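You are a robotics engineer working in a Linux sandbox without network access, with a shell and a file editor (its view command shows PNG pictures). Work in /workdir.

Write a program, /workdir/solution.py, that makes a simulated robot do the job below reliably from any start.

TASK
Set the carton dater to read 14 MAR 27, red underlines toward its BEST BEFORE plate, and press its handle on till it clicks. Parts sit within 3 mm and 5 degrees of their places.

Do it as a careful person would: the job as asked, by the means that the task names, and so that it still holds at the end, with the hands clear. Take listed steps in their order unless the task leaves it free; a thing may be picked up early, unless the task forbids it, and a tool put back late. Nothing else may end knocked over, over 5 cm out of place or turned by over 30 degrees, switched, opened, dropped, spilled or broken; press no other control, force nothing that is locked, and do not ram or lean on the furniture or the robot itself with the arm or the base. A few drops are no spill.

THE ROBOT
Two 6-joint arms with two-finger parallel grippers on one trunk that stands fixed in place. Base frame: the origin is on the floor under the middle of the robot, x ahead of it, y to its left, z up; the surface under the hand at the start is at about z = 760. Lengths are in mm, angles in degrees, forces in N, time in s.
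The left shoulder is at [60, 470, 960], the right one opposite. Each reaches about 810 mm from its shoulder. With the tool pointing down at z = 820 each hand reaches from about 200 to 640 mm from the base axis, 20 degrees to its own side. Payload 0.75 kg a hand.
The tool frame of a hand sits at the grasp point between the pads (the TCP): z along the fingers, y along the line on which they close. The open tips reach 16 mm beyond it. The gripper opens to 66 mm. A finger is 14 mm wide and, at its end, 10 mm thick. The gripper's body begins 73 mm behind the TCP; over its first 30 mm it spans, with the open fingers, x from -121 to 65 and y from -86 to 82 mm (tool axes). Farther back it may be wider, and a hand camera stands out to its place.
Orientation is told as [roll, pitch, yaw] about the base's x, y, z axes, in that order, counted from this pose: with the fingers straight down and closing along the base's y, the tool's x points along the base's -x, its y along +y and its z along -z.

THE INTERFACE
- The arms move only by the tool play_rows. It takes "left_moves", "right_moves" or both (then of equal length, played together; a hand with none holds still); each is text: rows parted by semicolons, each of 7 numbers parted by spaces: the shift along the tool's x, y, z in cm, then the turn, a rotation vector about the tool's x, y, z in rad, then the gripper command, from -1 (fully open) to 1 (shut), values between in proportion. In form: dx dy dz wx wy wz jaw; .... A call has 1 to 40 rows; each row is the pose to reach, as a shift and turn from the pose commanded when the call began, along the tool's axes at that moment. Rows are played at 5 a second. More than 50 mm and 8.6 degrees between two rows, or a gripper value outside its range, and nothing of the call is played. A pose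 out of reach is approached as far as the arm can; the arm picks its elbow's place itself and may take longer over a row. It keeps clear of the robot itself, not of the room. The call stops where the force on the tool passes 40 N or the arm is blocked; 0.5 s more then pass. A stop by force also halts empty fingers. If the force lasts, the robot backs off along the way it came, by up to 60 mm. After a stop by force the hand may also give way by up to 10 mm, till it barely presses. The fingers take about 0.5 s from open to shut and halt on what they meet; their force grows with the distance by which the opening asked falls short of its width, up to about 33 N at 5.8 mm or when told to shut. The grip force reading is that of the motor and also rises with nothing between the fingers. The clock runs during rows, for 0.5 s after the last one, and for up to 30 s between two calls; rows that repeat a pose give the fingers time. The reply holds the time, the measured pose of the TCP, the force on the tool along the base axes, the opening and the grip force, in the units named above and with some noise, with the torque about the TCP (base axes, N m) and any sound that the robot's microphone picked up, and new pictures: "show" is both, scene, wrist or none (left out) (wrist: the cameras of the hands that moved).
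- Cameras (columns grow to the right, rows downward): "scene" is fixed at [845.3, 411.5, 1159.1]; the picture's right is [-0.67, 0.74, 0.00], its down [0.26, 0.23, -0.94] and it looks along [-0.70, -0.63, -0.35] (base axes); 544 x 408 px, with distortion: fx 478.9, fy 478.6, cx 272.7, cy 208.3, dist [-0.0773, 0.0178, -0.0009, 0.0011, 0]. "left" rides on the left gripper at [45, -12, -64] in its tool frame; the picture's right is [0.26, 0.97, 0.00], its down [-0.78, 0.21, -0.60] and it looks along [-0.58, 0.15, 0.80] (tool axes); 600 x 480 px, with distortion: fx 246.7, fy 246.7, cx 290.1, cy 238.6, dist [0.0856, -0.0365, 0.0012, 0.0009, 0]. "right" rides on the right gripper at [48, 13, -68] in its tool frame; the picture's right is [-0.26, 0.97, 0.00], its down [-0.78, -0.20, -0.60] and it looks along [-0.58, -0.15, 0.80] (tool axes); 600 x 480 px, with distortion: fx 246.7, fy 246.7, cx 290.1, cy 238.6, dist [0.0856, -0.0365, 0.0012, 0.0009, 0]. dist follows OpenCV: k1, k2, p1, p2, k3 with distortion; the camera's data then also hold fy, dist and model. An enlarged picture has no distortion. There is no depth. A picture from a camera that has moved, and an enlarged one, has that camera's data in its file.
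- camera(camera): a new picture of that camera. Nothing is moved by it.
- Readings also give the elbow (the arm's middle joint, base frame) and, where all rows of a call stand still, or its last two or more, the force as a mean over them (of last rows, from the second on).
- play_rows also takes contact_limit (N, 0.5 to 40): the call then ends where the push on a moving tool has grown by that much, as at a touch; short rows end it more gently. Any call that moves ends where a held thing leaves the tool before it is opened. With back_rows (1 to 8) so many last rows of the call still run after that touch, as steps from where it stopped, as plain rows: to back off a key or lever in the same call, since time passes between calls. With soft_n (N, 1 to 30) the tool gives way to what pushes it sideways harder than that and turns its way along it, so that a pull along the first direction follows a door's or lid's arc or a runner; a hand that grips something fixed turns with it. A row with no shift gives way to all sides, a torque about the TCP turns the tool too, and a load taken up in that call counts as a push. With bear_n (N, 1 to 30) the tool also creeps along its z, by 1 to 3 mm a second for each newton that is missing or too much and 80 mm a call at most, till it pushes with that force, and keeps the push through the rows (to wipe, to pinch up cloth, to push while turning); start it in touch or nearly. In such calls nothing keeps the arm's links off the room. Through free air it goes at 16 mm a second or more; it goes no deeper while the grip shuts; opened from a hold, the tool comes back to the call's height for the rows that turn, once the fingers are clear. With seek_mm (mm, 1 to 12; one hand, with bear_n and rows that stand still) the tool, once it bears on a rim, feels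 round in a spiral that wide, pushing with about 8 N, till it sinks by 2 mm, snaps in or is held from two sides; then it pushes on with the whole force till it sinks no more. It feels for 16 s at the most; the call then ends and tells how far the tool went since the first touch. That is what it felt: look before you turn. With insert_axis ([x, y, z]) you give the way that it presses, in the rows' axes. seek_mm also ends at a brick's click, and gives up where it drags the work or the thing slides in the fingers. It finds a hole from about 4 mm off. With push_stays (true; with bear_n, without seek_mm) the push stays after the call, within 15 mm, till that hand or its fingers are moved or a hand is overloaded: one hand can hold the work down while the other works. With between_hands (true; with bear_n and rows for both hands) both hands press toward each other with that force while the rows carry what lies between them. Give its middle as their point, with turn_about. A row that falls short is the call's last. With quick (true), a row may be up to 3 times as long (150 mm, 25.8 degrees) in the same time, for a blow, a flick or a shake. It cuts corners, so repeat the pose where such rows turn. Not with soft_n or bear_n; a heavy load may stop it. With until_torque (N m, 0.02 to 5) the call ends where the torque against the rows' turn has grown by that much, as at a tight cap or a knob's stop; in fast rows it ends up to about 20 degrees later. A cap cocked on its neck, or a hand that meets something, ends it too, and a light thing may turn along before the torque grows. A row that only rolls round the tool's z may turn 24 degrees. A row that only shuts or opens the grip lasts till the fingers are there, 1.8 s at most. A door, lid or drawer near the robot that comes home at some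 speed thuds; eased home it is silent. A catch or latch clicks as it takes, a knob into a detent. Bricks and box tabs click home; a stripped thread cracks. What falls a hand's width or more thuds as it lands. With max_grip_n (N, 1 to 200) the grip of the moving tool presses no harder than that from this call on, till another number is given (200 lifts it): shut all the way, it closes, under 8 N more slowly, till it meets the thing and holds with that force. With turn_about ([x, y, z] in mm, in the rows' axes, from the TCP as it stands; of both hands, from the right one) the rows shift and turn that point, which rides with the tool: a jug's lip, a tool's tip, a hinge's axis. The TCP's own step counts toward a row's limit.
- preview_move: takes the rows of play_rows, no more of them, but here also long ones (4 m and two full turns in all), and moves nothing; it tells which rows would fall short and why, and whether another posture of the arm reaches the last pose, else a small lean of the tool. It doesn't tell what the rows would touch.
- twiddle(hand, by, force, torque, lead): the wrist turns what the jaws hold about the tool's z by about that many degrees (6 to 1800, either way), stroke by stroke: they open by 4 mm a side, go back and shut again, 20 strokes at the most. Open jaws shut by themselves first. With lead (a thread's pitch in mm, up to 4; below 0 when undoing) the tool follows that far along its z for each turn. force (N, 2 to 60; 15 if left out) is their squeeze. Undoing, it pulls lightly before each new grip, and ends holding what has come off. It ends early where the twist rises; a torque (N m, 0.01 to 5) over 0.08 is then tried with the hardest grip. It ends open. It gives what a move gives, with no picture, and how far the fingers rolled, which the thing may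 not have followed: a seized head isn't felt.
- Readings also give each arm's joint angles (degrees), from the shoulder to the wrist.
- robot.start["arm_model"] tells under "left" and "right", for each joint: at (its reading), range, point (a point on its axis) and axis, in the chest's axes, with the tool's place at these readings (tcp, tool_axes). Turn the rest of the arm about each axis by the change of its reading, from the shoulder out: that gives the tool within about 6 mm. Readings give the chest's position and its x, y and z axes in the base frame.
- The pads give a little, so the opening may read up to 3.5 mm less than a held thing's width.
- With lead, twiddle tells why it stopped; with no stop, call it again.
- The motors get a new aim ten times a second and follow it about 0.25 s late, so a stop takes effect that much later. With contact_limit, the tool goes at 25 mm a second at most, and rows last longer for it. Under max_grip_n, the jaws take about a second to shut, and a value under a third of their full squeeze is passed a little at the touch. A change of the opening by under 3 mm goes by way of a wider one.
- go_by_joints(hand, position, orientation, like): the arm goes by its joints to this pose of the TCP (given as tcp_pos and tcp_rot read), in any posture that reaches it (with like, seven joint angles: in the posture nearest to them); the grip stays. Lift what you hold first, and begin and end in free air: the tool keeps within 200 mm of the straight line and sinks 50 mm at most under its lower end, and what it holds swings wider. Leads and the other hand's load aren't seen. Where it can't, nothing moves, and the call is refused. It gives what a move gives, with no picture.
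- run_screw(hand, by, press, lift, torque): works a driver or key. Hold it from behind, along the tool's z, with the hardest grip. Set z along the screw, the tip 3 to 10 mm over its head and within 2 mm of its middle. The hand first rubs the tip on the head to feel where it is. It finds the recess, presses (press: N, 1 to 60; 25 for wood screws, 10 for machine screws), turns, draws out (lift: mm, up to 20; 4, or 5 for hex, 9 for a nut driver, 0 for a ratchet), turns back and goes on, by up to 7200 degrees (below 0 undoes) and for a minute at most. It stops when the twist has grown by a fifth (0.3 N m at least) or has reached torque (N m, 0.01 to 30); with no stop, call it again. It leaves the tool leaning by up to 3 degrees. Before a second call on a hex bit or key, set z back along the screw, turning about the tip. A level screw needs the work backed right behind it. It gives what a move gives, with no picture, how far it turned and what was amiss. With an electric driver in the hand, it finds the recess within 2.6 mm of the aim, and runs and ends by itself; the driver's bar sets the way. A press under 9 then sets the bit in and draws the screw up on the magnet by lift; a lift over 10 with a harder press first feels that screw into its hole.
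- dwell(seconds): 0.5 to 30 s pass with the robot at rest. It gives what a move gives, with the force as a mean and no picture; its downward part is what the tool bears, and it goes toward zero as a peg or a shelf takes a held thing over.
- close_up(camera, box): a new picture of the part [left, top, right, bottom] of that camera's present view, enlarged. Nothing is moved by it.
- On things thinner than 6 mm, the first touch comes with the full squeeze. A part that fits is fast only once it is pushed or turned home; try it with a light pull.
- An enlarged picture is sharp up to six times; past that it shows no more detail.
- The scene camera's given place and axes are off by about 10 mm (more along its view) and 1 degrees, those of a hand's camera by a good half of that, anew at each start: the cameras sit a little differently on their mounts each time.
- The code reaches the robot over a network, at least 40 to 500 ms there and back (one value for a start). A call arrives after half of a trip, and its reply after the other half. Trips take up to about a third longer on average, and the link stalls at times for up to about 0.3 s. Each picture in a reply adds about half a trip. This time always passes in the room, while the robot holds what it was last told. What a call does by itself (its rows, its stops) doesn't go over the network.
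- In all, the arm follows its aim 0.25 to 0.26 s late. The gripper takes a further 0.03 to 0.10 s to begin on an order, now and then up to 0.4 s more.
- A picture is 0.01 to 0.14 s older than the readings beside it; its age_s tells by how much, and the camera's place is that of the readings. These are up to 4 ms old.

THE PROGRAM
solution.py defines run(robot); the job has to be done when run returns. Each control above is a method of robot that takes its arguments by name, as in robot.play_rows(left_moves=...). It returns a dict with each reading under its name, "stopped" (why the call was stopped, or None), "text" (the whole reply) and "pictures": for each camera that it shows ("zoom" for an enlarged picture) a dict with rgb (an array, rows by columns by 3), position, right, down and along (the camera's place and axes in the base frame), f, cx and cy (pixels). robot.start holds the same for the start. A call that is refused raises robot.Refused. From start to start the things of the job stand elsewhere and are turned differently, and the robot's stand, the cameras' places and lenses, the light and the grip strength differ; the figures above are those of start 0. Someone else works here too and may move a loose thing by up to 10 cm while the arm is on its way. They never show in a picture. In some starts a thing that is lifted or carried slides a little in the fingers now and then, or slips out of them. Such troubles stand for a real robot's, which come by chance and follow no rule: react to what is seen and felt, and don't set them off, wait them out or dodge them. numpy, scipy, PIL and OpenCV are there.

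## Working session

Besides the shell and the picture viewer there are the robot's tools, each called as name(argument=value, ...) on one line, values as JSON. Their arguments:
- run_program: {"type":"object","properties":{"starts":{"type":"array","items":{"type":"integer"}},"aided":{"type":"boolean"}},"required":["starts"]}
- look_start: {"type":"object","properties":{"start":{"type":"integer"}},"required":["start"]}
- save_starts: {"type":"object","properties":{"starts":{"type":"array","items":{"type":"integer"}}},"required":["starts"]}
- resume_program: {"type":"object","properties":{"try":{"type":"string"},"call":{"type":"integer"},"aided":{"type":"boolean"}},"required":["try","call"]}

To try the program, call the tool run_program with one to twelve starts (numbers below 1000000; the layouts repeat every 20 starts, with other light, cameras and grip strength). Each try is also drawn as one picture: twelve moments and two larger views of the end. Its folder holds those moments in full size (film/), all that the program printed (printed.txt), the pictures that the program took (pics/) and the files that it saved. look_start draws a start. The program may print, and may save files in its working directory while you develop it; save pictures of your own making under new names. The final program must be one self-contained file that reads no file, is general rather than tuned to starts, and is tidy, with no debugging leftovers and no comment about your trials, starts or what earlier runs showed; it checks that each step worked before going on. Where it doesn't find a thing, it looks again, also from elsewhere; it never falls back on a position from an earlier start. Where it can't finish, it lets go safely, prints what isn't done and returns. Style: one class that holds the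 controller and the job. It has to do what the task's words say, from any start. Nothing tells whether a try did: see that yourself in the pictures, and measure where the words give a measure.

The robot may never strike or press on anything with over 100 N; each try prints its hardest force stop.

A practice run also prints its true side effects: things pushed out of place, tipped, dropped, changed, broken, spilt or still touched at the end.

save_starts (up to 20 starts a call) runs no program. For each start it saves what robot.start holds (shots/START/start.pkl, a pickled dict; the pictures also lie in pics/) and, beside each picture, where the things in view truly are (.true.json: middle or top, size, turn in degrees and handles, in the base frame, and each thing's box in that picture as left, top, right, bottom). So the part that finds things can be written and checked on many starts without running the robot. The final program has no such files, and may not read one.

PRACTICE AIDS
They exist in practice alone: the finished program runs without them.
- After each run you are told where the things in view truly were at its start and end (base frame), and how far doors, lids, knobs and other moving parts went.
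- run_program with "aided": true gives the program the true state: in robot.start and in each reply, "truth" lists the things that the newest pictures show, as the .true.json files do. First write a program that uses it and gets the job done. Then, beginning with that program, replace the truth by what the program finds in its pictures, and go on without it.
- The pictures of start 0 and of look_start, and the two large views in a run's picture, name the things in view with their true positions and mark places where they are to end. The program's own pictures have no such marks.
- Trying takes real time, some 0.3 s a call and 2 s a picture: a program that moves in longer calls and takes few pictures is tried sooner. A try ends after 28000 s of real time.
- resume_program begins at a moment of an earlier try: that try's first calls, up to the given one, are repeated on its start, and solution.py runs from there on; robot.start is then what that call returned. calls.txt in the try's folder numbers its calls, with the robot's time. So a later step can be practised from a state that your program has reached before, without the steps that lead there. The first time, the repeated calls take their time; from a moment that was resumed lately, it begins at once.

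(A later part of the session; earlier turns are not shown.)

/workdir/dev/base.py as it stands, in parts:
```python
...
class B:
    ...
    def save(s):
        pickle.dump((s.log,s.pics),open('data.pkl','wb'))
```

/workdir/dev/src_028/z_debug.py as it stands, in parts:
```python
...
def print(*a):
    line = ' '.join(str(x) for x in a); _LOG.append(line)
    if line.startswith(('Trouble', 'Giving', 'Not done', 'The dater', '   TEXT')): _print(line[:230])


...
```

```bash
cd /workdir; cp -r src dev/src_030; cp solution.py dev/solution_030.py
cat > dev/check.py <<'EOF'
import numpy as np
def check(rows):
    for n,(f,b7,b1,bm,b2,b4,h) in rows.items():
        a=np.radians(f[3]); R=np.array([[np.cos(a),-np.sin(a)],[np.sin(a),np.cos(a)]])
        d=[];t=[]
        for p,x,z,per in ((b1,-44,777,360),(b4,-22,777,360),(bm,0,777,360),(b2,22,777,360),(b7,44,777,360),(h,0,812,180)):
            e=R.T@(np.array(p[:2])-f[:2])-(x,6)
            d.append(np.hypot(np.linalg.norm(e),p[2]-z)); t.append(abs((p[3]-f[3]+per/2)%per-per/2))
        print(n,'worst %.1f mm %.0f deg'%(max(d),max(t)))
EOF
cd dev; python - <<'EOF'
from check import check
check({
100:[(427,-132,774,72),(436,-88,777,72),(408,-172,777,72),(422,-130,777,72),(429,-109,777,72),(415,-151,777,72),(422,-130,812,72)],
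101:[(371,-109,774,32),(406,-81,777,32),(331,-128,777,32),(368,-104,777,32),(387,-92,777,32),(350,-116,777,32),(368,-104,812,-148)],
102:[(456,-98,774,-141),(426,-130,777,-141),(495,-75,777,-141),(461,-103,777,-141),(444,-116,777,-141),(478,-89,777,-141),(460,-102,812,39)],
103:[(429,44,774,-76),(446,3,777,-76),(424,88,777,-76),(435,45,777,-76),(440,24,777,-76),(429,67,777,-76),(434,46,812,-76)],
104:[(346,-52,774,-109),(337,-96,777,-109),(366,-13,777,-109),(352,-55,777,-109),(345,-76,777,-109),(359,-33,777,-109),(352,-54,812,71)],
106:[(289,-191,774,85),(286,-147,777,85),(279,-234,777,86),(283,-190,777,85),(285,-169,777,85),(281,-212,777,85),(283,-191,812,85)],
107:[(400,-84,774,-102),(397,-128,777,-102),(416,-43,777,-103),(406,-85,777,-102),(401,-107,777,-102),(411,-64,777,-102),(406,-85,812,-103)],
108:[(350,28,774,-77),(366,-13,777,-77),(346,72,777,-77),(356,30,777,-77),(361,8,777,-77),(351,51,777,-77),(356,30,812,103)],
109:[(320,-120,774,104),(303,-80,777,104),(325,-164,777,104),(314,-122,777,104),(309,-100,777,104),(320,-143,777,105),(314,-122,812,-76)],
110:[(422,-89,774,-78),(437,-130,777,-78),(419,-45,777,-78),(428,-87,777,-78),(432,-109,777,-78),(423,-66,777,-78),(427,-87,812,-78)],
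})
EOF
ls ../runs/030_start107/pics | tail -6
```

```text
100 worst 1.1 mm 0 deg
101 worst 1.0 mm 0 deg
102 worst 1.4 mm 0 deg
103 worst 1.0 mm 0 deg
104 worst 1.3 mm 0 deg
106 worst 0.9 mm 1 deg
107 worst 1.3 mm 1 deg
108 worst 0.7 mm 0 deg
109 worst 1.4 mm 1 deg
110 worst 1.1 mm 0 deg
679_zoom.json
679_zoom.png
695_zoom.json
695_zoom.png
696_zoom.json
696_zoom.png
```

View /workdir/runs/030_start107/film.png

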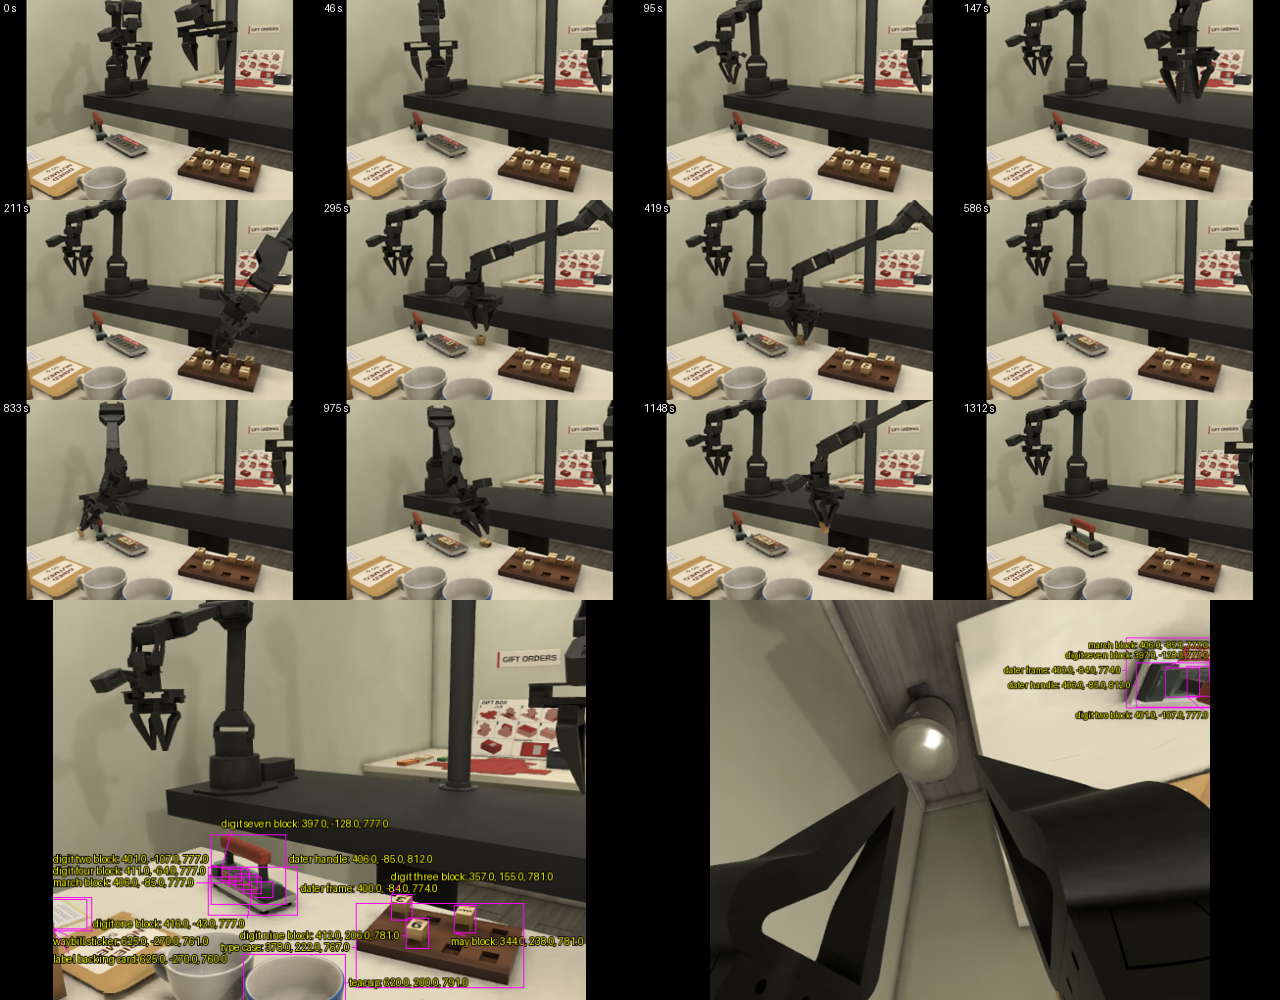

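run_program(starts=[111,112,113,114,115,116,117,118,119,124])

```text
start 111: the program ran to its end; ended at 799 s after 418 calls; force stops 0; side effects: none; picture: runs/031_start111/film.png
truly, at the start (base frame, mm): dater frame middle [331.0, -132.0, 774.0], turned 46.0 degrees; digit seven block middle [315.0, 141.0, 781.0], turned -51.0 degrees; digit one block middle [368.0, 76.0, 781.0], turned -51.0 degrees; march block middle [363.0, 181.0, 781.0], turned -51.0 degrees; digit two block middle [390.0, 148.0, 781.0], turned -51.0 degrees; digit four block middle [443.0, 83.0, 781.0], turned -51.0 degrees; dater handle middle [459.0, -165.0, 794.0], turned -80.0 degrees; may block middle [342.0, 109.0, 781.0], turned -51.0 degrees; digit three block middle [395.0, 44.0, 781.0], turned -51.0 degrees; digit nine block middle [416.0, 116.0, 781.0], turned -51.0 degrees; type case middle [379.0, 112.0, 767.0], turned -51.0 degrees; teacup middle [570.0, 50.0, 791.0], turned 60.0 degrees; thank-you card middle [560.0, 190.0, 761.0], turned -95.0 degrees; teacup middle [580.0, -70.0, 791.0], turned -70.0 degrees; sealed nutmeg pouch middle [575.0, -235.0, 767.0]; teaspoon middle [660.0, 20.0, 767.0], turned -85.0 degrees
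truly, at the end (base frame, mm): dater frame middle [330.0, -134.0, 774.0], turned 46.0 degrees; digit seven block middle [356.0, -98.0, 777.0], turned 46.0 degrees; digit one block middle [295.0, -161.0, 777.0], turned 46.0 degrees; march block middle [326.0, -130.0, 777.0], turned 46.0 degrees; digit two block middle [341.0, -114.0, 777.0], turned 46.0 degrees; digit four block middle [310.0, -146.0, 777.0], turned 46.0 degrees; dater handle middle [325.0, -130.0, 812.0], turned -134.0 degrees; waybill sticker middle [575.0, -420.0, 761.0], turned -94.0 degrees; label backing card middle [575.0, -420.0, 760.0], turned -94.0 degrees; may block middle [341.0, 110.0, 781.0], turned -50.0 degrees; digit nine block middle [415.0, 117.0, 781.0], turned -51.0 degrees; open mango pouch middle [610.0, 365.0, 768.0]; type case middle [378.0, 114.0, 767.0], turned -51.0 degrees; sealed nutmeg pouch middle [575.0, -235.0, 767.0]; thank-you card middle [560.0, 190.0, 761.0], turned -95.0 degrees; sealer timer dial middle [581.0, 620.0, 788.0], turned to 0.0 degrees (shut 0.0, open 180.0)
truly, parts that move: sealer timer dial turns from 0 (shut) to 180 (open) degrees: 0 at the start, 0 to 0 on the way, 0 at the end; kettle switch turns from 0 (shut) to 14 (open) degrees: 0 at the start, 0 to 0 on the way, 0 at the end
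The dater reads 14 MAR 27 and its handle has clicked on.

start 112: the program ran to its end; ended at 603 s after 318 calls; force stops 0; side effects: none; picture: runs/031_start112/film.png
truly, at the start (base frame, mm): dater frame middle [389.0, 163.0, 774.0], turned 1.0 degrees; digit seven block middle [344.0, 390.0, 781.0], turned -65.0 degrees; digit one block middle [380.0, 314.0, 781.0], turned -65.0 degrees; march block middle [400.0, 416.0, 781.0], turned -65.0 degrees; digit two block middle [395.0, 368.0, 789.0], turned -158.0 degrees; digit four block middle [454.0, 302.0, 781.0], turned -65.0 degrees; dater handle middle [488.0, -81.0, 794.0], turned -157.0 degrees; digit three block middle [398.0, 276.0, 781.0], turned -65.0 degrees; may block middle [362.0, 352.0, 781.0], turned -65.0 degrees; digit nine block middle [436.0, 340.0, 781.0], turned -65.0 degrees; type case middle [399.0, 346.0, 767.0], turned -65.0 degrees; sealed nutmeg pouch middle [625.0, 15.0, 766.0]; teacup middle [630.0, 180.0, 791.0], turned -70.0 degrees; thank-you card middle [610.0, 440.0, 761.0], turned -95.0 degrees; teacup middle [620.0, 300.0, 791.0], turned 60.0 degrees
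truly, at the end (base frame, mm): dater frame middle [388.0, 165.0, 774.0], turned 1.0 degrees; digit seven block middle [432.0, 171.0, 777.0], turned 1.0 degrees; digit one block middle [344.0, 169.0, 777.0], turned 1.0 degrees; march block middle [388.0, 171.0, 777.0], turned 1.0 degrees; digit two block middle [410.0, 171.0, 777.0], turned 1.0 degrees; digit four block middle [366.0, 170.0, 777.0], turned 1.0 degrees; dater handle middle [388.0, 171.0, 812.0], turned 1.0 degrees; may block middle [362.0, 352.0, 781.0], turned -65.0 degrees; digit nine block middle [436.0, 340.0, 781.0], turned -65.0 degrees; type case middle [399.0, 346.0, 767.0], turned -65.0 degrees; digit three block middle [398.0, 276.0, 781.0], turned -65.0 degrees; teacup middle [620.0, 300.0, 791.0], turned 60.0 degrees; thank-you card middle [610.0, 440.0, 761.0], turned -95.0 degrees; teacup middle [630.0, 180.0, 791.0], turned -70.0 degrees; waybill sticker middle [625.0, -170.0, 761.0], turned -94.0 degrees; label backing card middle [625.0, -170.0, 760.0], turned -94.0 degrees
The dater reads 14 MAR 27 and its handle has clicked on.

start 113: the program ran to its end; ended at 1027 s after 515 calls; force stops 0; side effects: none; picture: runs/031_start113/film.png
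truly, at the start (base frame, mm): dater frame middle [448.0, -108.0, 774.0], turned 159.0 degrees; digit seven block middle [378.0, 197.0, 781.0], turned -85.0 degrees; digit one block middle [385.0, 113.0, 781.0], turned -85.0 degrees; march block middle [418.0, 209.0, 789.0], turned 2.0 degrees; digit two block middle [443.0, 160.0, 781.0], turned -85.0 degrees; digit four block middle [450.0, 76.0, 781.0], turned -85.0 degrees; dater handle middle [452.0, -330.0, 794.0], turned -36.0 degrees; digit three block middle [388.0, 71.0, 781.0], turned -85.0 degrees; may block middle [381.0, 155.0, 781.0], turned -85.0 degrees; digit nine block middle [446.0, 118.0, 781.0], turned -85.0 degrees; type case middle [414.0, 136.0, 767.0], turned -85.0 degrees; teacup middle [620.0, 100.0, 791.0], turned 60.0 degrees; teacup middle [630.0, -20.0, 791.0], turned -70.0 degrees; thank-you card middle [610.0, 240.0, 761.0], turned -95.0 degrees; sealed nutmeg pouch middle [625.0, -185.0, 767.0]; waybill sticker middle [625.0, -370.0, 761.0], turned -94.0 degrees
truly, at the end (base frame, mm): dater frame middle [448.0, -106.0, 774.0], turned 158.0 degrees; digit seven block middle [405.0, -95.0, 777.0], turned 158.0 degrees; digit one block middle [486.0, -128.0, 777.0], turned 158.0 degrees; march block middle [446.0, -111.0, 777.0], turned 158.0 degrees; digit two block middle [426.0, -103.0, 777.0], turned 158.0 degrees; digit four block middle [466.0, -120.0, 777.0], turned 158.0 degrees; dater handle middle [446.0, -111.0, 812.0], turned 158.0 degrees; may block middle [381.0, 155.0, 781.0], turned -85.0 degrees; type case middle [414.0, 137.0, 767.0], turned -85.0 degrees; digit nine block middle [446.0, 119.0, 781.0], turned -85.0 degrees; waybill sticker middle [625.0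, -370.0, 761.0], turned -94.0 degrees; label backing card middle [625.0, -370.0, 760.0], turned -94.0 degrees; digit three block middle [388.0, 72.0, 781.0], turned -85.0 degrees; thank-you card middle [610.0, 240.0, 761.0], turned -95.0 degrees; open mango pouch middle [660.0, 415.0, 768.0]; sealed nutmeg pouch middle [625.0, -185.0, 767.0]
The dater reads 14 MAR 27 and its handle has clicked on.

start 114: the program ran to its end; ended at 636 s after 316 calls; force stops 0; side effects: none; picture: runs/031_start114/film.png
truly, at the start (base frame, mm): dater frame middle [423.0, -51.0, 774.0], turned -66.0 degrees; digit seven block middle [341.0, 232.0, 781.0], turned -85.0 degrees; digit one block middle [349.0, 148.0, 781.0], turned -85.0 degrees; march block middle [403.0, 237.0, 781.0], turned -85.0 degrees; digit two block middle [407.0, 195.0, 781.0], turned -85.0 degrees; digit four block middle [401.0, 111.0, 789.0], turned -120.0 degrees; dater handle middle [379.0, -222.0, 794.0], turned 166.0 degrees; digit three block middle [353.0, 106.0, 781.0], turned -85.0 degrees; may block middle [345.0, 190.0, 781.0], turned -85.0 degrees; digit nine block middle [411.0, 154.0, 781.0], turned -85.0 degrees; type case middle [378.0, 172.0, 767.0], turned -85.0 degrees; teacup middle [570.0, 150.0, 791.0], turned 60.0 degrees; teacup middle [580.0, 30.0, 791.0], turned -70.0 degrees; sealed nutmeg pouch middle [575.0, -135.0, 767.0]; thank-you card middle [560.0, 290.0, 761.0], turned -95.0 degrees; waybill sticker middle [575.0, -320.0, 761.0], turned -94.0 degrees
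truly, at the end (base frame, mm): dater frame middle [422.0, -52.0, 774.0], turned -66.0 degrees; digit seven block middle [446.0, -89.0, 777.0], turned -66.0 degrees; digit one block middle [409.0, -9.0, 777.0], turned -66.0 degrees; march block middle [428.0, -50.0, 777.0], turned -65.0 degrees; digit two block middle [436.0, -69.0, 777.0], turned -66.0 degrees; digit four block middle [419.0, -30.0, 777.0], turned -66.0 degrees; dater handle middle [428.0, -49.0, 812.0], turned 114.0 degrees; may block middle [344.0, 190.0, 781.0], turned -85.0 degrees; type case middle [377.0, 172.0, 767.0], turned -85.0 degrees; digit nine block middle [410.0, 154.0, 781.0], turned -85.0 degrees; waybill sticker middle [575.0, -320.0, 761.0], turned -94.0 degrees; label backing card middle [575.0, -320.0, 760.0], turned -94.0 degrees; thank-you card middle [560.0, 290.0, 761.0], turned -95.0 degrees; digit three block middle [352.0, 106.0, 781.0], turned -84.0 degrees; open mango pouch middle [610.0, 465.0, 768.0]; teacup middle [570.0, 150.0, 791.0], turned 60.0 degrees
The dater reads 14 MAR 27 and its handle has clicked on.

start 115: the program ran to its end; ended at 722 s after 354 calls; force stops 0; side effects: none; picture: runs/031_start115/film.png
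truly, at the start (base frame, mm): dater frame middle [428.0, -25.0, 774.0], turned -15.0 degrees; digit seven block middle [382.0, 219.0, 781.0], turned -66.0 degrees; digit one block middle [416.0, 142.0, 781.0], turned -66.0 degrees; march block middle [438.0, 244.0, 781.0], turned -66.0 degrees; digit two block middle [455.0, 206.0, 781.0], turned -66.0 degrees; digit four block middle [489.0, 129.0, 781.0], turned -66.0 degrees; dater handle middle [367.0, -245.0, 794.0], turned -45.0 degrees; may block middle [399.0, 181.0, 781.0], turned -66.0 degrees; digit three block middle [433.0, 104.0, 781.0], turned -66.0 degrees; type case middle [436.0, 174.0, 767.0], turned -66.0 degrees; digit nine block middle [472.0, 167.0, 781.0], turned -66.0 degrees
truly, at the end (base frame, mm): dater frame middle [424.0, -24.0, 774.0], turned -14.0 degrees; digit seven block middle [468.0, -29.0, 777.0], turned -14.0 degrees; digit one block middle [383.0, -8.0, 777.0], turned -14.0 degrees; march block middle [425.0, -18.0, 777.0], turned -14.0 degrees; digit two block middle [447.0, -23.0, 777.0], turned -14.0 degrees; digit four block middle [404.0, -13.0, 777.0], turned -14.0 degrees; dater handle middle [425.0, -18.0, 812.0], turned 166.0 degrees; may block middle [401.0, 180.0, 781.0], turned -66.0 degrees; type case middle [438.0, 173.0, 767.0], turned -66.0 degrees; digit nine block middle [475.0, 167.0, 781.0], turned -66.0 degrees; digit three block middle [434.0, 103.0, 781.0], turned -66.0 degrees; thank-you card middle [610.0, 290.0, 761.0], turned -95.0 degrees; waybill sticker middle [625.0, -320.0, 761.0], turned -94.0 degrees; label backing card middle [625.0, -320.0, 760.0], turned -94.0 degrees; open mango pouch middle [660.0, 465.0, 768.0]; teacup middle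 [620.0, 150.0, 791.0], turned 60.0 degrees
Trouble: part 4 caught on the rim
Trouble: part handle caught on the rim
The dater reads 14 MAR 27 and its handle has clicked on.

start 116: the program ran to its end; ended at 717 s after 332 calls; force stops 0; side effects: none; picture: runs/031_start116/film.png
truly, at the start (base frame, mm): dater frame middle [459.0, 45.0, 774.0], turned 133.0 degrees; digit seven block middle [340.0, 358.0, 781.0], turned -93.0 degrees; digit one block middle [336.0, 274.0, 781.0], turned -93.0 degrees; march block middle [402.0, 355.0, 781.0], turned -93.0 degrees; digit two block middle [400.0, 313.0, 781.0], turned -93.0 degrees; digit four block middle [396.0, 229.0, 781.0], turned -93.0 degrees; dater handle middle [479.0, -148.0, 794.0], turned -23.0 degrees; digit three block middle [334.0, 232.0, 781.0], turned -93.0 degrees; digit nine block middle [398.0, 271.0, 781.0], turned -93.0 degrees; may block middle [338.0, 316.0, 781.0], turned -93.0 degrees; type case middle [368.0, 294.0, 767.0], turned -93.0 degrees; sealed nutmeg pouch middle [625.0, 15.0, 767.0]; waybill sticker middle [625.0, -170.0, 761.0], turned -94.0 degrees; label backing card middle [625.0, -170.0, 760.0], turned -94.0 degrees; teacup middle [620.0, 300.0, 791.0], turned 60.0 degrees; teacup middle [630.0, 180.0, 791.0], turned -70.0 degrees
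truly, at the end (base frame, mm): dater frame middle [463.0, 42.0, 774.0], turned 133.0 degrees; digit seven block middle [428.0, 70.0, 777.0], turned 134.0 degrees; digit one block middle [489.0, 7.0, 777.0], turned 133.0 degrees; march block middle [458.0, 38.0, 777.0], turned 133.0 degrees; digit two block middle [444.0, 54.0, 777.0], turned 134.0 degrees; digit four block middle [474.0, 22.0, 777.0], turned 133.0 degrees; dater handle middle [458.0, 38.0, 812.0], turned -47.0 degrees; may block middle [338.0, 316.0, 781.0], turned -93.0 degrees; digit nine block middle [398.0, 271.0, 781.0], turned -93.0 degrees; type case middle [368.0, 294.0, 767.0], turned -93.0 degrees; digit three block middle [334.0, 232.0, 781.0], turned -93.0 degrees; teacup middle [620.0, 300.0, 791.0], turned 60.0 degrees; thank-you card middle [610.0, 440.0, 761.0], turned -95.0 degrees; teacup middle [630.0, 180.0, 791.0], turned -70.0 degrees; waybill sticker middle [625.0, -170.0, 761.0], turned -94.0 degrees; label backing card middle [625.0, -170.0, 760.0], turned -94.0 degrees
The dater reads 14 MAR 27 and its handle has clicked on.

start 117: the program ran to its end; ended at 557 s after 278 calls; force stops 0; side effects: none; picture: runs/031_start117/film.png
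truly, at the start (base frame, mm): dater frame middle [327.0, -27.0, 774.0], turned -54.0 degrees; digit seven block middle [391.0, 275.0, 781.0], turned -99.0 degrees; digit one block middle [378.0, 192.0, 781.0], turned -99.0 degrees; march block middle [452.0, 265.0, 781.0], turned -99.0 degrees; digit two block middle [446.0, 223.0, 781.0], turned -99.0 degrees; digit four block middle [432.0, 140.0, 781.0], turned -99.0 degrees; dater handle middle [337.0, -218.0, 794.0], turned -1.0 degrees; may block middle [384.0, 233.0, 781.0], turned -99.0 degrees; digit three block middle [371.0, 150.0, 781.0], turned -99.0 degrees; digit nine block middle [439.0, 182.0, 781.0], turned -99.0 degrees; type case middle [412.0, 207.0, 767.0], turned -99.0 degrees; sealed nutmeg pouch middle [575.0, -135.0, 767.0]; teacup middle [570.0, 150.0, 791.0], turned 60.0 degrees; teacup middle [580.0, 30.0, 791.0], turned -70.0 degrees; thank-you card middle [560.0, 290.0, 761.0], turned -95.0 degrees; waybill sticker middle [575.0, -320.0, 761.0], turned -94.0 degrees
truly, at the end (base frame, mm): dater frame middle [326.0, -25.0, 774.0], turned -54.0 degrees; digit seven block middle [357.0, -58.0, 777.0], turned -54.0 degrees; digit one block middle [305.0, 14.0, 777.0], turned -54.0 degrees; march block middle [331.0, -22.0, 777.0], turned -54.0 degrees; digit two block middle [343.0, -39.0, 777.0], turned -54.0 degrees; digit four block middle [318.0, -4.0, 777.0], turned -54.0 degrees; dater handle middle [330.0, -22.0, 812.0], turned -54.0 degrees; may block middle [384.0, 233.0, 781.0], turned -99.0 degrees; type case middle [412.0, 207.0, 767.0], turned -99.0 degrees; digit nine block middle [439.0, 182.0, 781.0], turned -99.0 degrees; digit three block middle [371.0, 150.0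, 781.0], turned -99.0 degrees; waybill sticker middle [575.0, -320.0, 761.0], turned -94.0 degrees; label backing card middle [575.0, -320.0, 760.0], turned -94.0 degrees; thank-you card middle [560.0, 290.0, 761.0], turned -95.0 degrees; open mango pouch middle [610.0, 465.0, 768.0]; teacup middle [570.0, 150.0, 791.0], turned 60.0 degrees
The dater reads 14 MAR 27 and its handle has clicked on.

start 118: the program ran to its end; ended at 928 s after 468 calls; force stops 0; side effects: none; picture: runs/031_start118/film.png
truly, at the start (base frame, mm): dater frame middle [375.0, -170.0, 774.0], turned 73.0 degrees; digit seven block middle [323.0, 243.0, 781.0], turned -107.0 degrees; digit one block middle [299.0, 163.0, 781.0], turned -107.0 degrees; march block middle [382.0, 226.0, 781.0], turned -107.0 degrees; digit two block middle [371.0, 185.0, 781.0], turned -107.0 degrees; digit four block middle [347.0, 105.0, 781.0], turned -107.0 degrees; dater handle middle [404.0, 0.0, 794.0], turned -176.0 degrees; digit three block middle [287.0, 122.0, 781.0], turned -107.0 degrees; may block middle [311.0, 203.0, 781.0], turned -107.0 degrees; digit nine block middle [359.0, 145.0, 781.0], turned -107.0 degrees; type case middle [335.0, 174.0, 767.0], turned -107.0 degrees; sealed nutmeg pouch middle [575.0, -135.0, 767.0]; teacup middle [580.0, 30.0, 791.0], turned -70.0 degrees; waybill sticker middle [575.0, -320.0, 761.0], turned -94.0 degrees; label backing card middle [575.0, -320.0, 760.0], turned -94.0 degrees; teacup middle [570.0, 150.0, 791.0], turned 60.0 degrees
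truly, at the end (base frame, mm): dater frame middle [372.0, -173.0, 774.0], turned 73.0 degrees; digit seven block middle [379.0, -129.0, 777.0], turned 72.0 degrees; digit one block middle [354.0, -213.0, 777.0], turned 73.0 degrees; march block middle [366.0, -171.0, 777.0], turned 73.0 degrees; digit two block middle [372.0, -150.0, 777.0], turned 73.0 degrees; digit four block middle [360.0, -192.0, 777.0], turned 73.0 degrees; dater handle middle [366.0, -171.0, 812.0], turned 73.0 degrees; may block middle [310.0, 204.0, 781.0], turned -107.0 degrees; type case middle [333.0, 175.0, 767.0], turned -107.0 degrees; digit nine block middle [356.0, 146.0, 781.0], turned -107.0 degrees; thank-you card middle [560.0, 290.0, 761.0], turned -95.0 degrees; waybill sticker middle [575.0, -320.0, 761.0], turned -94.0 degrees; label backing card middle [575.0, -320.0, 760.0], turned -94.0 degrees; digit three block middle [285.0, 124.0, 781.0], turned -107.0 degrees; open mango pouch middle [610.0, 465.0, 768.0]; teacup middle [570.0, 150.0, 791.0], turned 60.0 degrees
Trouble: part handle caught on the rim
The dater reads 14 MAR 27 and its handle has clicked on.

start 119: the program ran to its end; ended at 617 s after 304 calls; force stops 0; side effects: none; picture: runs/031_start119/film.png
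truly, at the start (base frame, mm): dater frame middle [382.0, 8.0, 774.0], turned 137.0 degrees; digit seven block middle [339.0, 319.0, 781.0], turned -103.0 degrees; digit one block middle [320.0, 237.0, 781.0], turned -103.0 degrees; march block middle [399.0, 305.0, 781.0], turned -103.0 degrees; digit two block middle [389.0, 264.0, 781.0], turned -103.0 degrees; digit four block middle [370.0, 182.0, 781.0], turned -103.0 degrees; dater handle middle [295.0, -178.0, 794.0], turned 65.0 degrees; digit three block middle [310.0, 196.0, 781.0], turned -103.0 degrees; may block middle [329.0, 278.0, 781.0], turned -103.0 degrees; digit nine block middle [380.0, 223.0, 781.0], turned -103.0 degrees; type case middle [354.0, 251.0, 767.0], turned -103.0 degrees; sealed nutmeg pouch middle [575.0, -35.0, 767.0]; teacup middle [580.0, 130.0, 791.0], turned -70.0 degrees; waybill sticker middle [575.0, -220.0, 761.0], turned -94.0 degrees; label backing card middle [575.0, -220.0, 760.0], turned -94.0 degrees; teacup middle [570.0, 250.0, 791.0], turned 60.0 degrees
truly, at the end (base frame, mm): dater frame middle [380.0, 9.0, 774.0], turned 136.0 degrees; digit seven block middle [344.0, 35.0, 777.0], turned 136.0 degrees; digit one block middle [408.0, -25.0, 777.0], turned 136.0 degrees; march block middle [376.0, 5.0, 777.0], turned 136.0 degrees; digit two block middle [360.0, 20.0, 777.0], turned 136.0 degrees; digit four block middle [392.0, -10.0, 777.0], turned 136.0 degrees; dater handle middle [376.0, 5.0, 812.0], turned 136.0 degrees; may block middle [329.0, 278.0, 781.0], turned -103.0 degrees; type case middle [354.0, 251.0, 767.0], turned -103.0 degrees; digit nine block middle [380.0, 223.0, 781.0], turned -103.0 degrees; digit three block middle [310.0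, 196.0, 781.0], turned -103.0 degrees; thank-you card middle [560.0, 390.0, 761.0], turned -95.0 degrees; teacup middle [570.0, 250.0, 791.0], turned 60.0 degrees; waybill sticker middle [575.0, -220.0, 761.0], turned -94.0 degrees; label backing card middle [575.0, -220.0, 760.0], turned -94.0 degrees; open mango pouch middle [610.0, 565.0, 768.0]
truly, parts that move: kettle switch turns from 0 (shut) to 14 (open) degrees: 0 at the start, 0 to 0 on the way, 0 at the end
Trouble: part handle is not where it was expected
Trouble: part handle caught on the rim
The dater reads 14 MAR 27 and its handle has clicked on.

start 124: the program ran to its end; ended at 665 s after 316 calls; force stops 0; side effects: none; picture: runs/031_start124/film.png
truly, at the start (base frame, mm): dater frame middle [348.0, -55.0, 774.0], turned -110.0 degrees; digit seven block middle [333.0, 201.0, 781.0], turned -71.0 degrees; digit one block middle [360.0, 121.0, 781.0], turned -71.0 degrees; march block middle [392.0, 221.0, 781.0], turned -71.0 degrees; digit two block middle [405.0, 181.0, 781.0], turned -71.0 degrees; digit four block middle [433.0, 102.0, 781.0], turned -71.0 degrees; dater handle middle [404.0, -321.0, 794.0], turned 30.0 degrees; sealed nutmeg pouch middle [575.0, -135.0, 767.0]; may block middle [347.0, 161.0, 781.0], turned -71.0 degrees; digit three block middle [374.0, 82.0, 781.0], turned -71.0 degrees; waybill sticker middle [575.0, -320.0, 761.0], turned -94.0 degrees; label backing card middle [575.0, -320.0, 760.0], turned -94.0 degrees; digit nine block middle [419.0, 141.0, 781.0], turned -71.0 degrees; type case middle [383.0, 151.0, 767.0], turned -71.0 degrees; teacup middle [580.0, 30.0, 791.0], turned -70.0 degrees; teacup middle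 [570.0, 150.0, 791.0], turned 60.0 degrees
truly, at the end (base frame, mm): dater frame middle [349.0, -53.0, 774.0], turned -110.0 degrees; digit seven block middle [340.0, -96.0, 777.0], turned -110.0 degrees; digit one block middle [370.0, -14.0, 777.0], turned -110.0 degrees; march block middle [355.0, -56.0, 777.0], turned -110.0 degrees; digit two block middle [347.0, -75.0, 777.0], turned -110.0 degrees; digit four block middle [362.0, -34.0, 777.0], turned -110.0 degrees; dater handle middle [355.0, -55.0, 812.0], turned 70.0 degrees; may block middle [346.0, 164.0, 781.0], turned -70.0 degrees; type case middle [382.0, 154.0, 767.0], turned -71.0 degrees; digit nine block middle [418.0, 145.0, 781.0], turned -71.0 degrees; thank-you card middle [560.0, 290.0, 761.0], turned -95.0 degrees; waybill sticker middle [575.0, -320.0, 761.0], turned -94.0 degrees; label backing card middle [575.0, -320.0, 760.0], turned -94.0 degrees; open mango pouch middle [610.0, 465.0, 768.0]; digit three block middle [373.0, 85.0, 781.0], turned -71.0 degrees; teacup middle [570.0, 150.0, 791.0], turned 60.0 degrees
The dater reads 14 MAR 27 and its handle has clicked on.
```

```bash
cd /workdir/dev; python - <<'EOF'
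from check import check
check({
111:[(330,-134,774,46),(356,-98,777,46),(295,-161,777,46),(326,-130,777,46),(341,-114,777,46),(310,-146,777,46),(325,-130,812,-134)],
112:[(388,165,774,1),(432,171,777,1),(344,169,777,1),(388,171,777,1),(410,171,777,1),(366,170,777,1),(388,171,812,1)],
113:[(448,-106,774,158),(405,-95,777,158),(486,-128,777,158),(446,-111,777,158),(426,-103,777,158),(466,-120,777,158),(446,-111,812,158)],
114:[(422,-52,774,-66),(446,-89,777,-66),(409,-9,777,-66),(428,-50,777,-65),(436,-69,777,-66),(419,-30,777,-66),(428,-49,812,114)],
115:[(424,-24,774,-14),(468,-29,777,-14),(383,-8,777,-14),(425,-18,777,-14),(447,-23,777,-14),(404,-13,777,-14),(425,-18,812,166)],
116:[(463,42,774,133),(428,70,777,134),(489,7,777,133),(458,38,777,133),(444,54,777,134),(474,22,777,133),(458,38,812,-47)],
117:[(326,-25,774,-54),(357,-58,777,-54),(305,14,777,-54),(331,-22,777,-54),(343,-39,777,-54),(318,-4,777,-54),(330,-22,812,-54)],
118:[(372,-173,774,73),(379,-129,777,72),(354,-213,777,73),(366,-171,777,73),(372,-150,777,73),(360,-192,777,73),(366,-171,812,73)],
119:[(380,9,774,136),(344,35,777,136),(408,-25,777,136),(376,5,777,136),(360,20,777,136),(392,-10,777,136),(376,5,812,136)],
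124:[(349,-53,774,-110),(340,-96,777,-110),(370,-14,777,-110),(355,-56,777,-110),(347,-75,777,-110),(362,-34,777,-110),(355,-55,812,70)],
})
EOF
cd /workdir; cmp solution.py runs/031_start124/solution.py && cmp solution.py runs/030_start100/solution.py && echo same file
cat runs/03[01]_*/printed.txt | sed -E 's/part [A-Za-z0-9]+ /part X /; s/row [0-9]+//' | cut -c1-110 | sort | uniq -c
python - <<'EOF'
import glob
from PIL import Image
rows=[]
for s in ('115','119','124'):
    p=sorted(glob.glob(f'/workdir/runs/031_start{s}/pics/*_zoom.png'))
    # last three enlarged pictures, and the one before the handle was fetched
    rows.append([Image.open(x).convert('RGB').resize((400,320)) for x in (p[-9],p[-8],p[-1])])
im=Image.new('RGB',(1200,960))
for r,row in enumerate(rows):
    for c,x in enumerate(row): im.paste(x,(400*c,320*r))
im.save('/workdir/dev/a.png')
EOF
```

```text
111 worst 0.7 mm 0 deg
112 worst 1.2 mm 0 deg
113 worst 0.7 mm 0 deg
114 worst 1.0 mm 1 deg
115 worst 0.5 mm 0 deg
116 worst 1.3 mm 1 deg
117 worst 1.0 mm 0 deg
118 worst 0.7 mm 1 deg
119 worst 1.0 mm 0 deg
124 worst 1.0 mm 0 deg
same file
     20 The dater reads 14 MAR 27 and its handle has clicked on.
      4 Trouble: part X caught on the rim
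      1 Trouble: part X has slid too far for this place
      4 Trouble: part X is not where it was expected
      1 Trouble: the left arm was stopped in  (left hand): the held thing left the tool; the commanded pose is now the
      1 Trouble: the right arm was stopped in  (right hand): the held thing left the tool; the commanded pose is now t
```

View /workdir/dev/a.png

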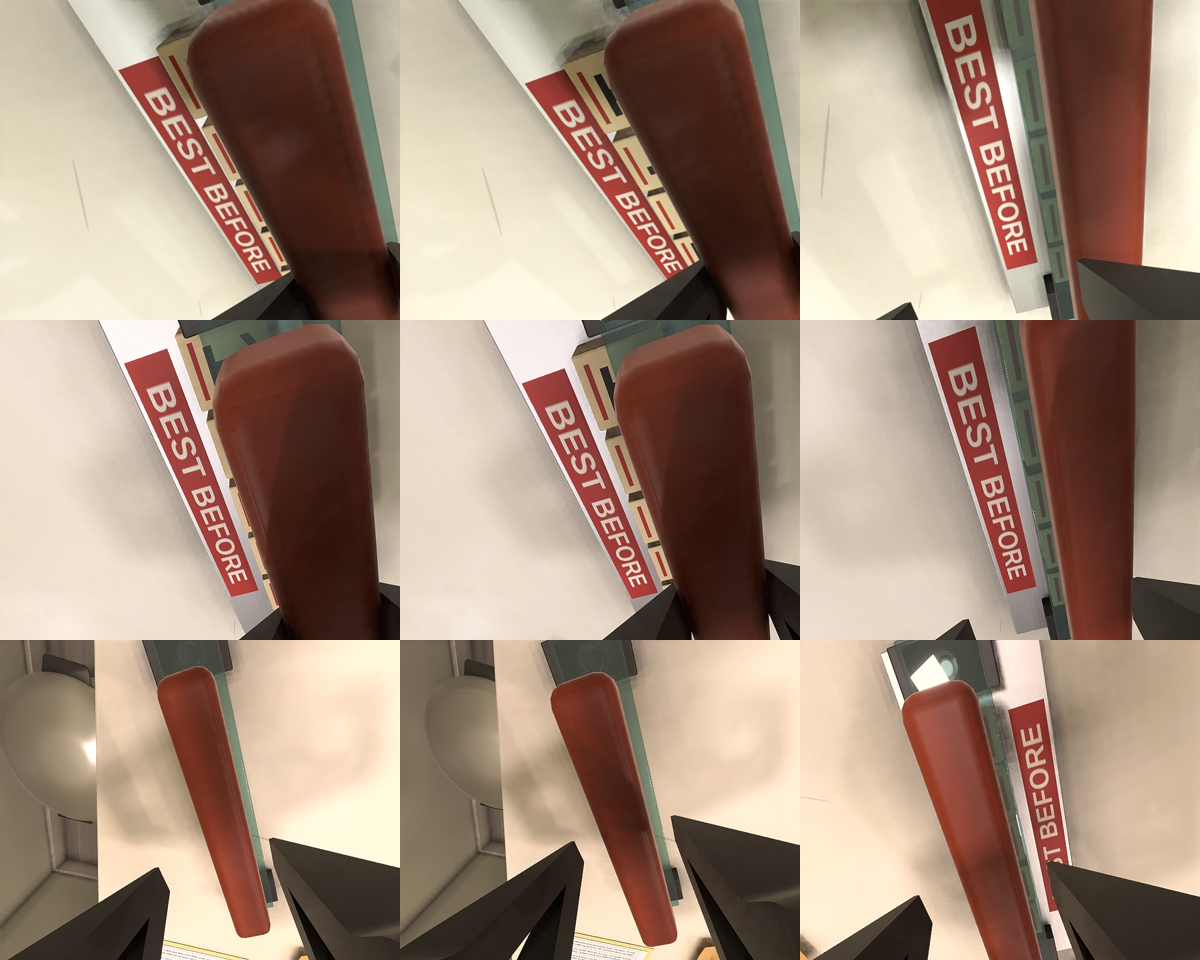

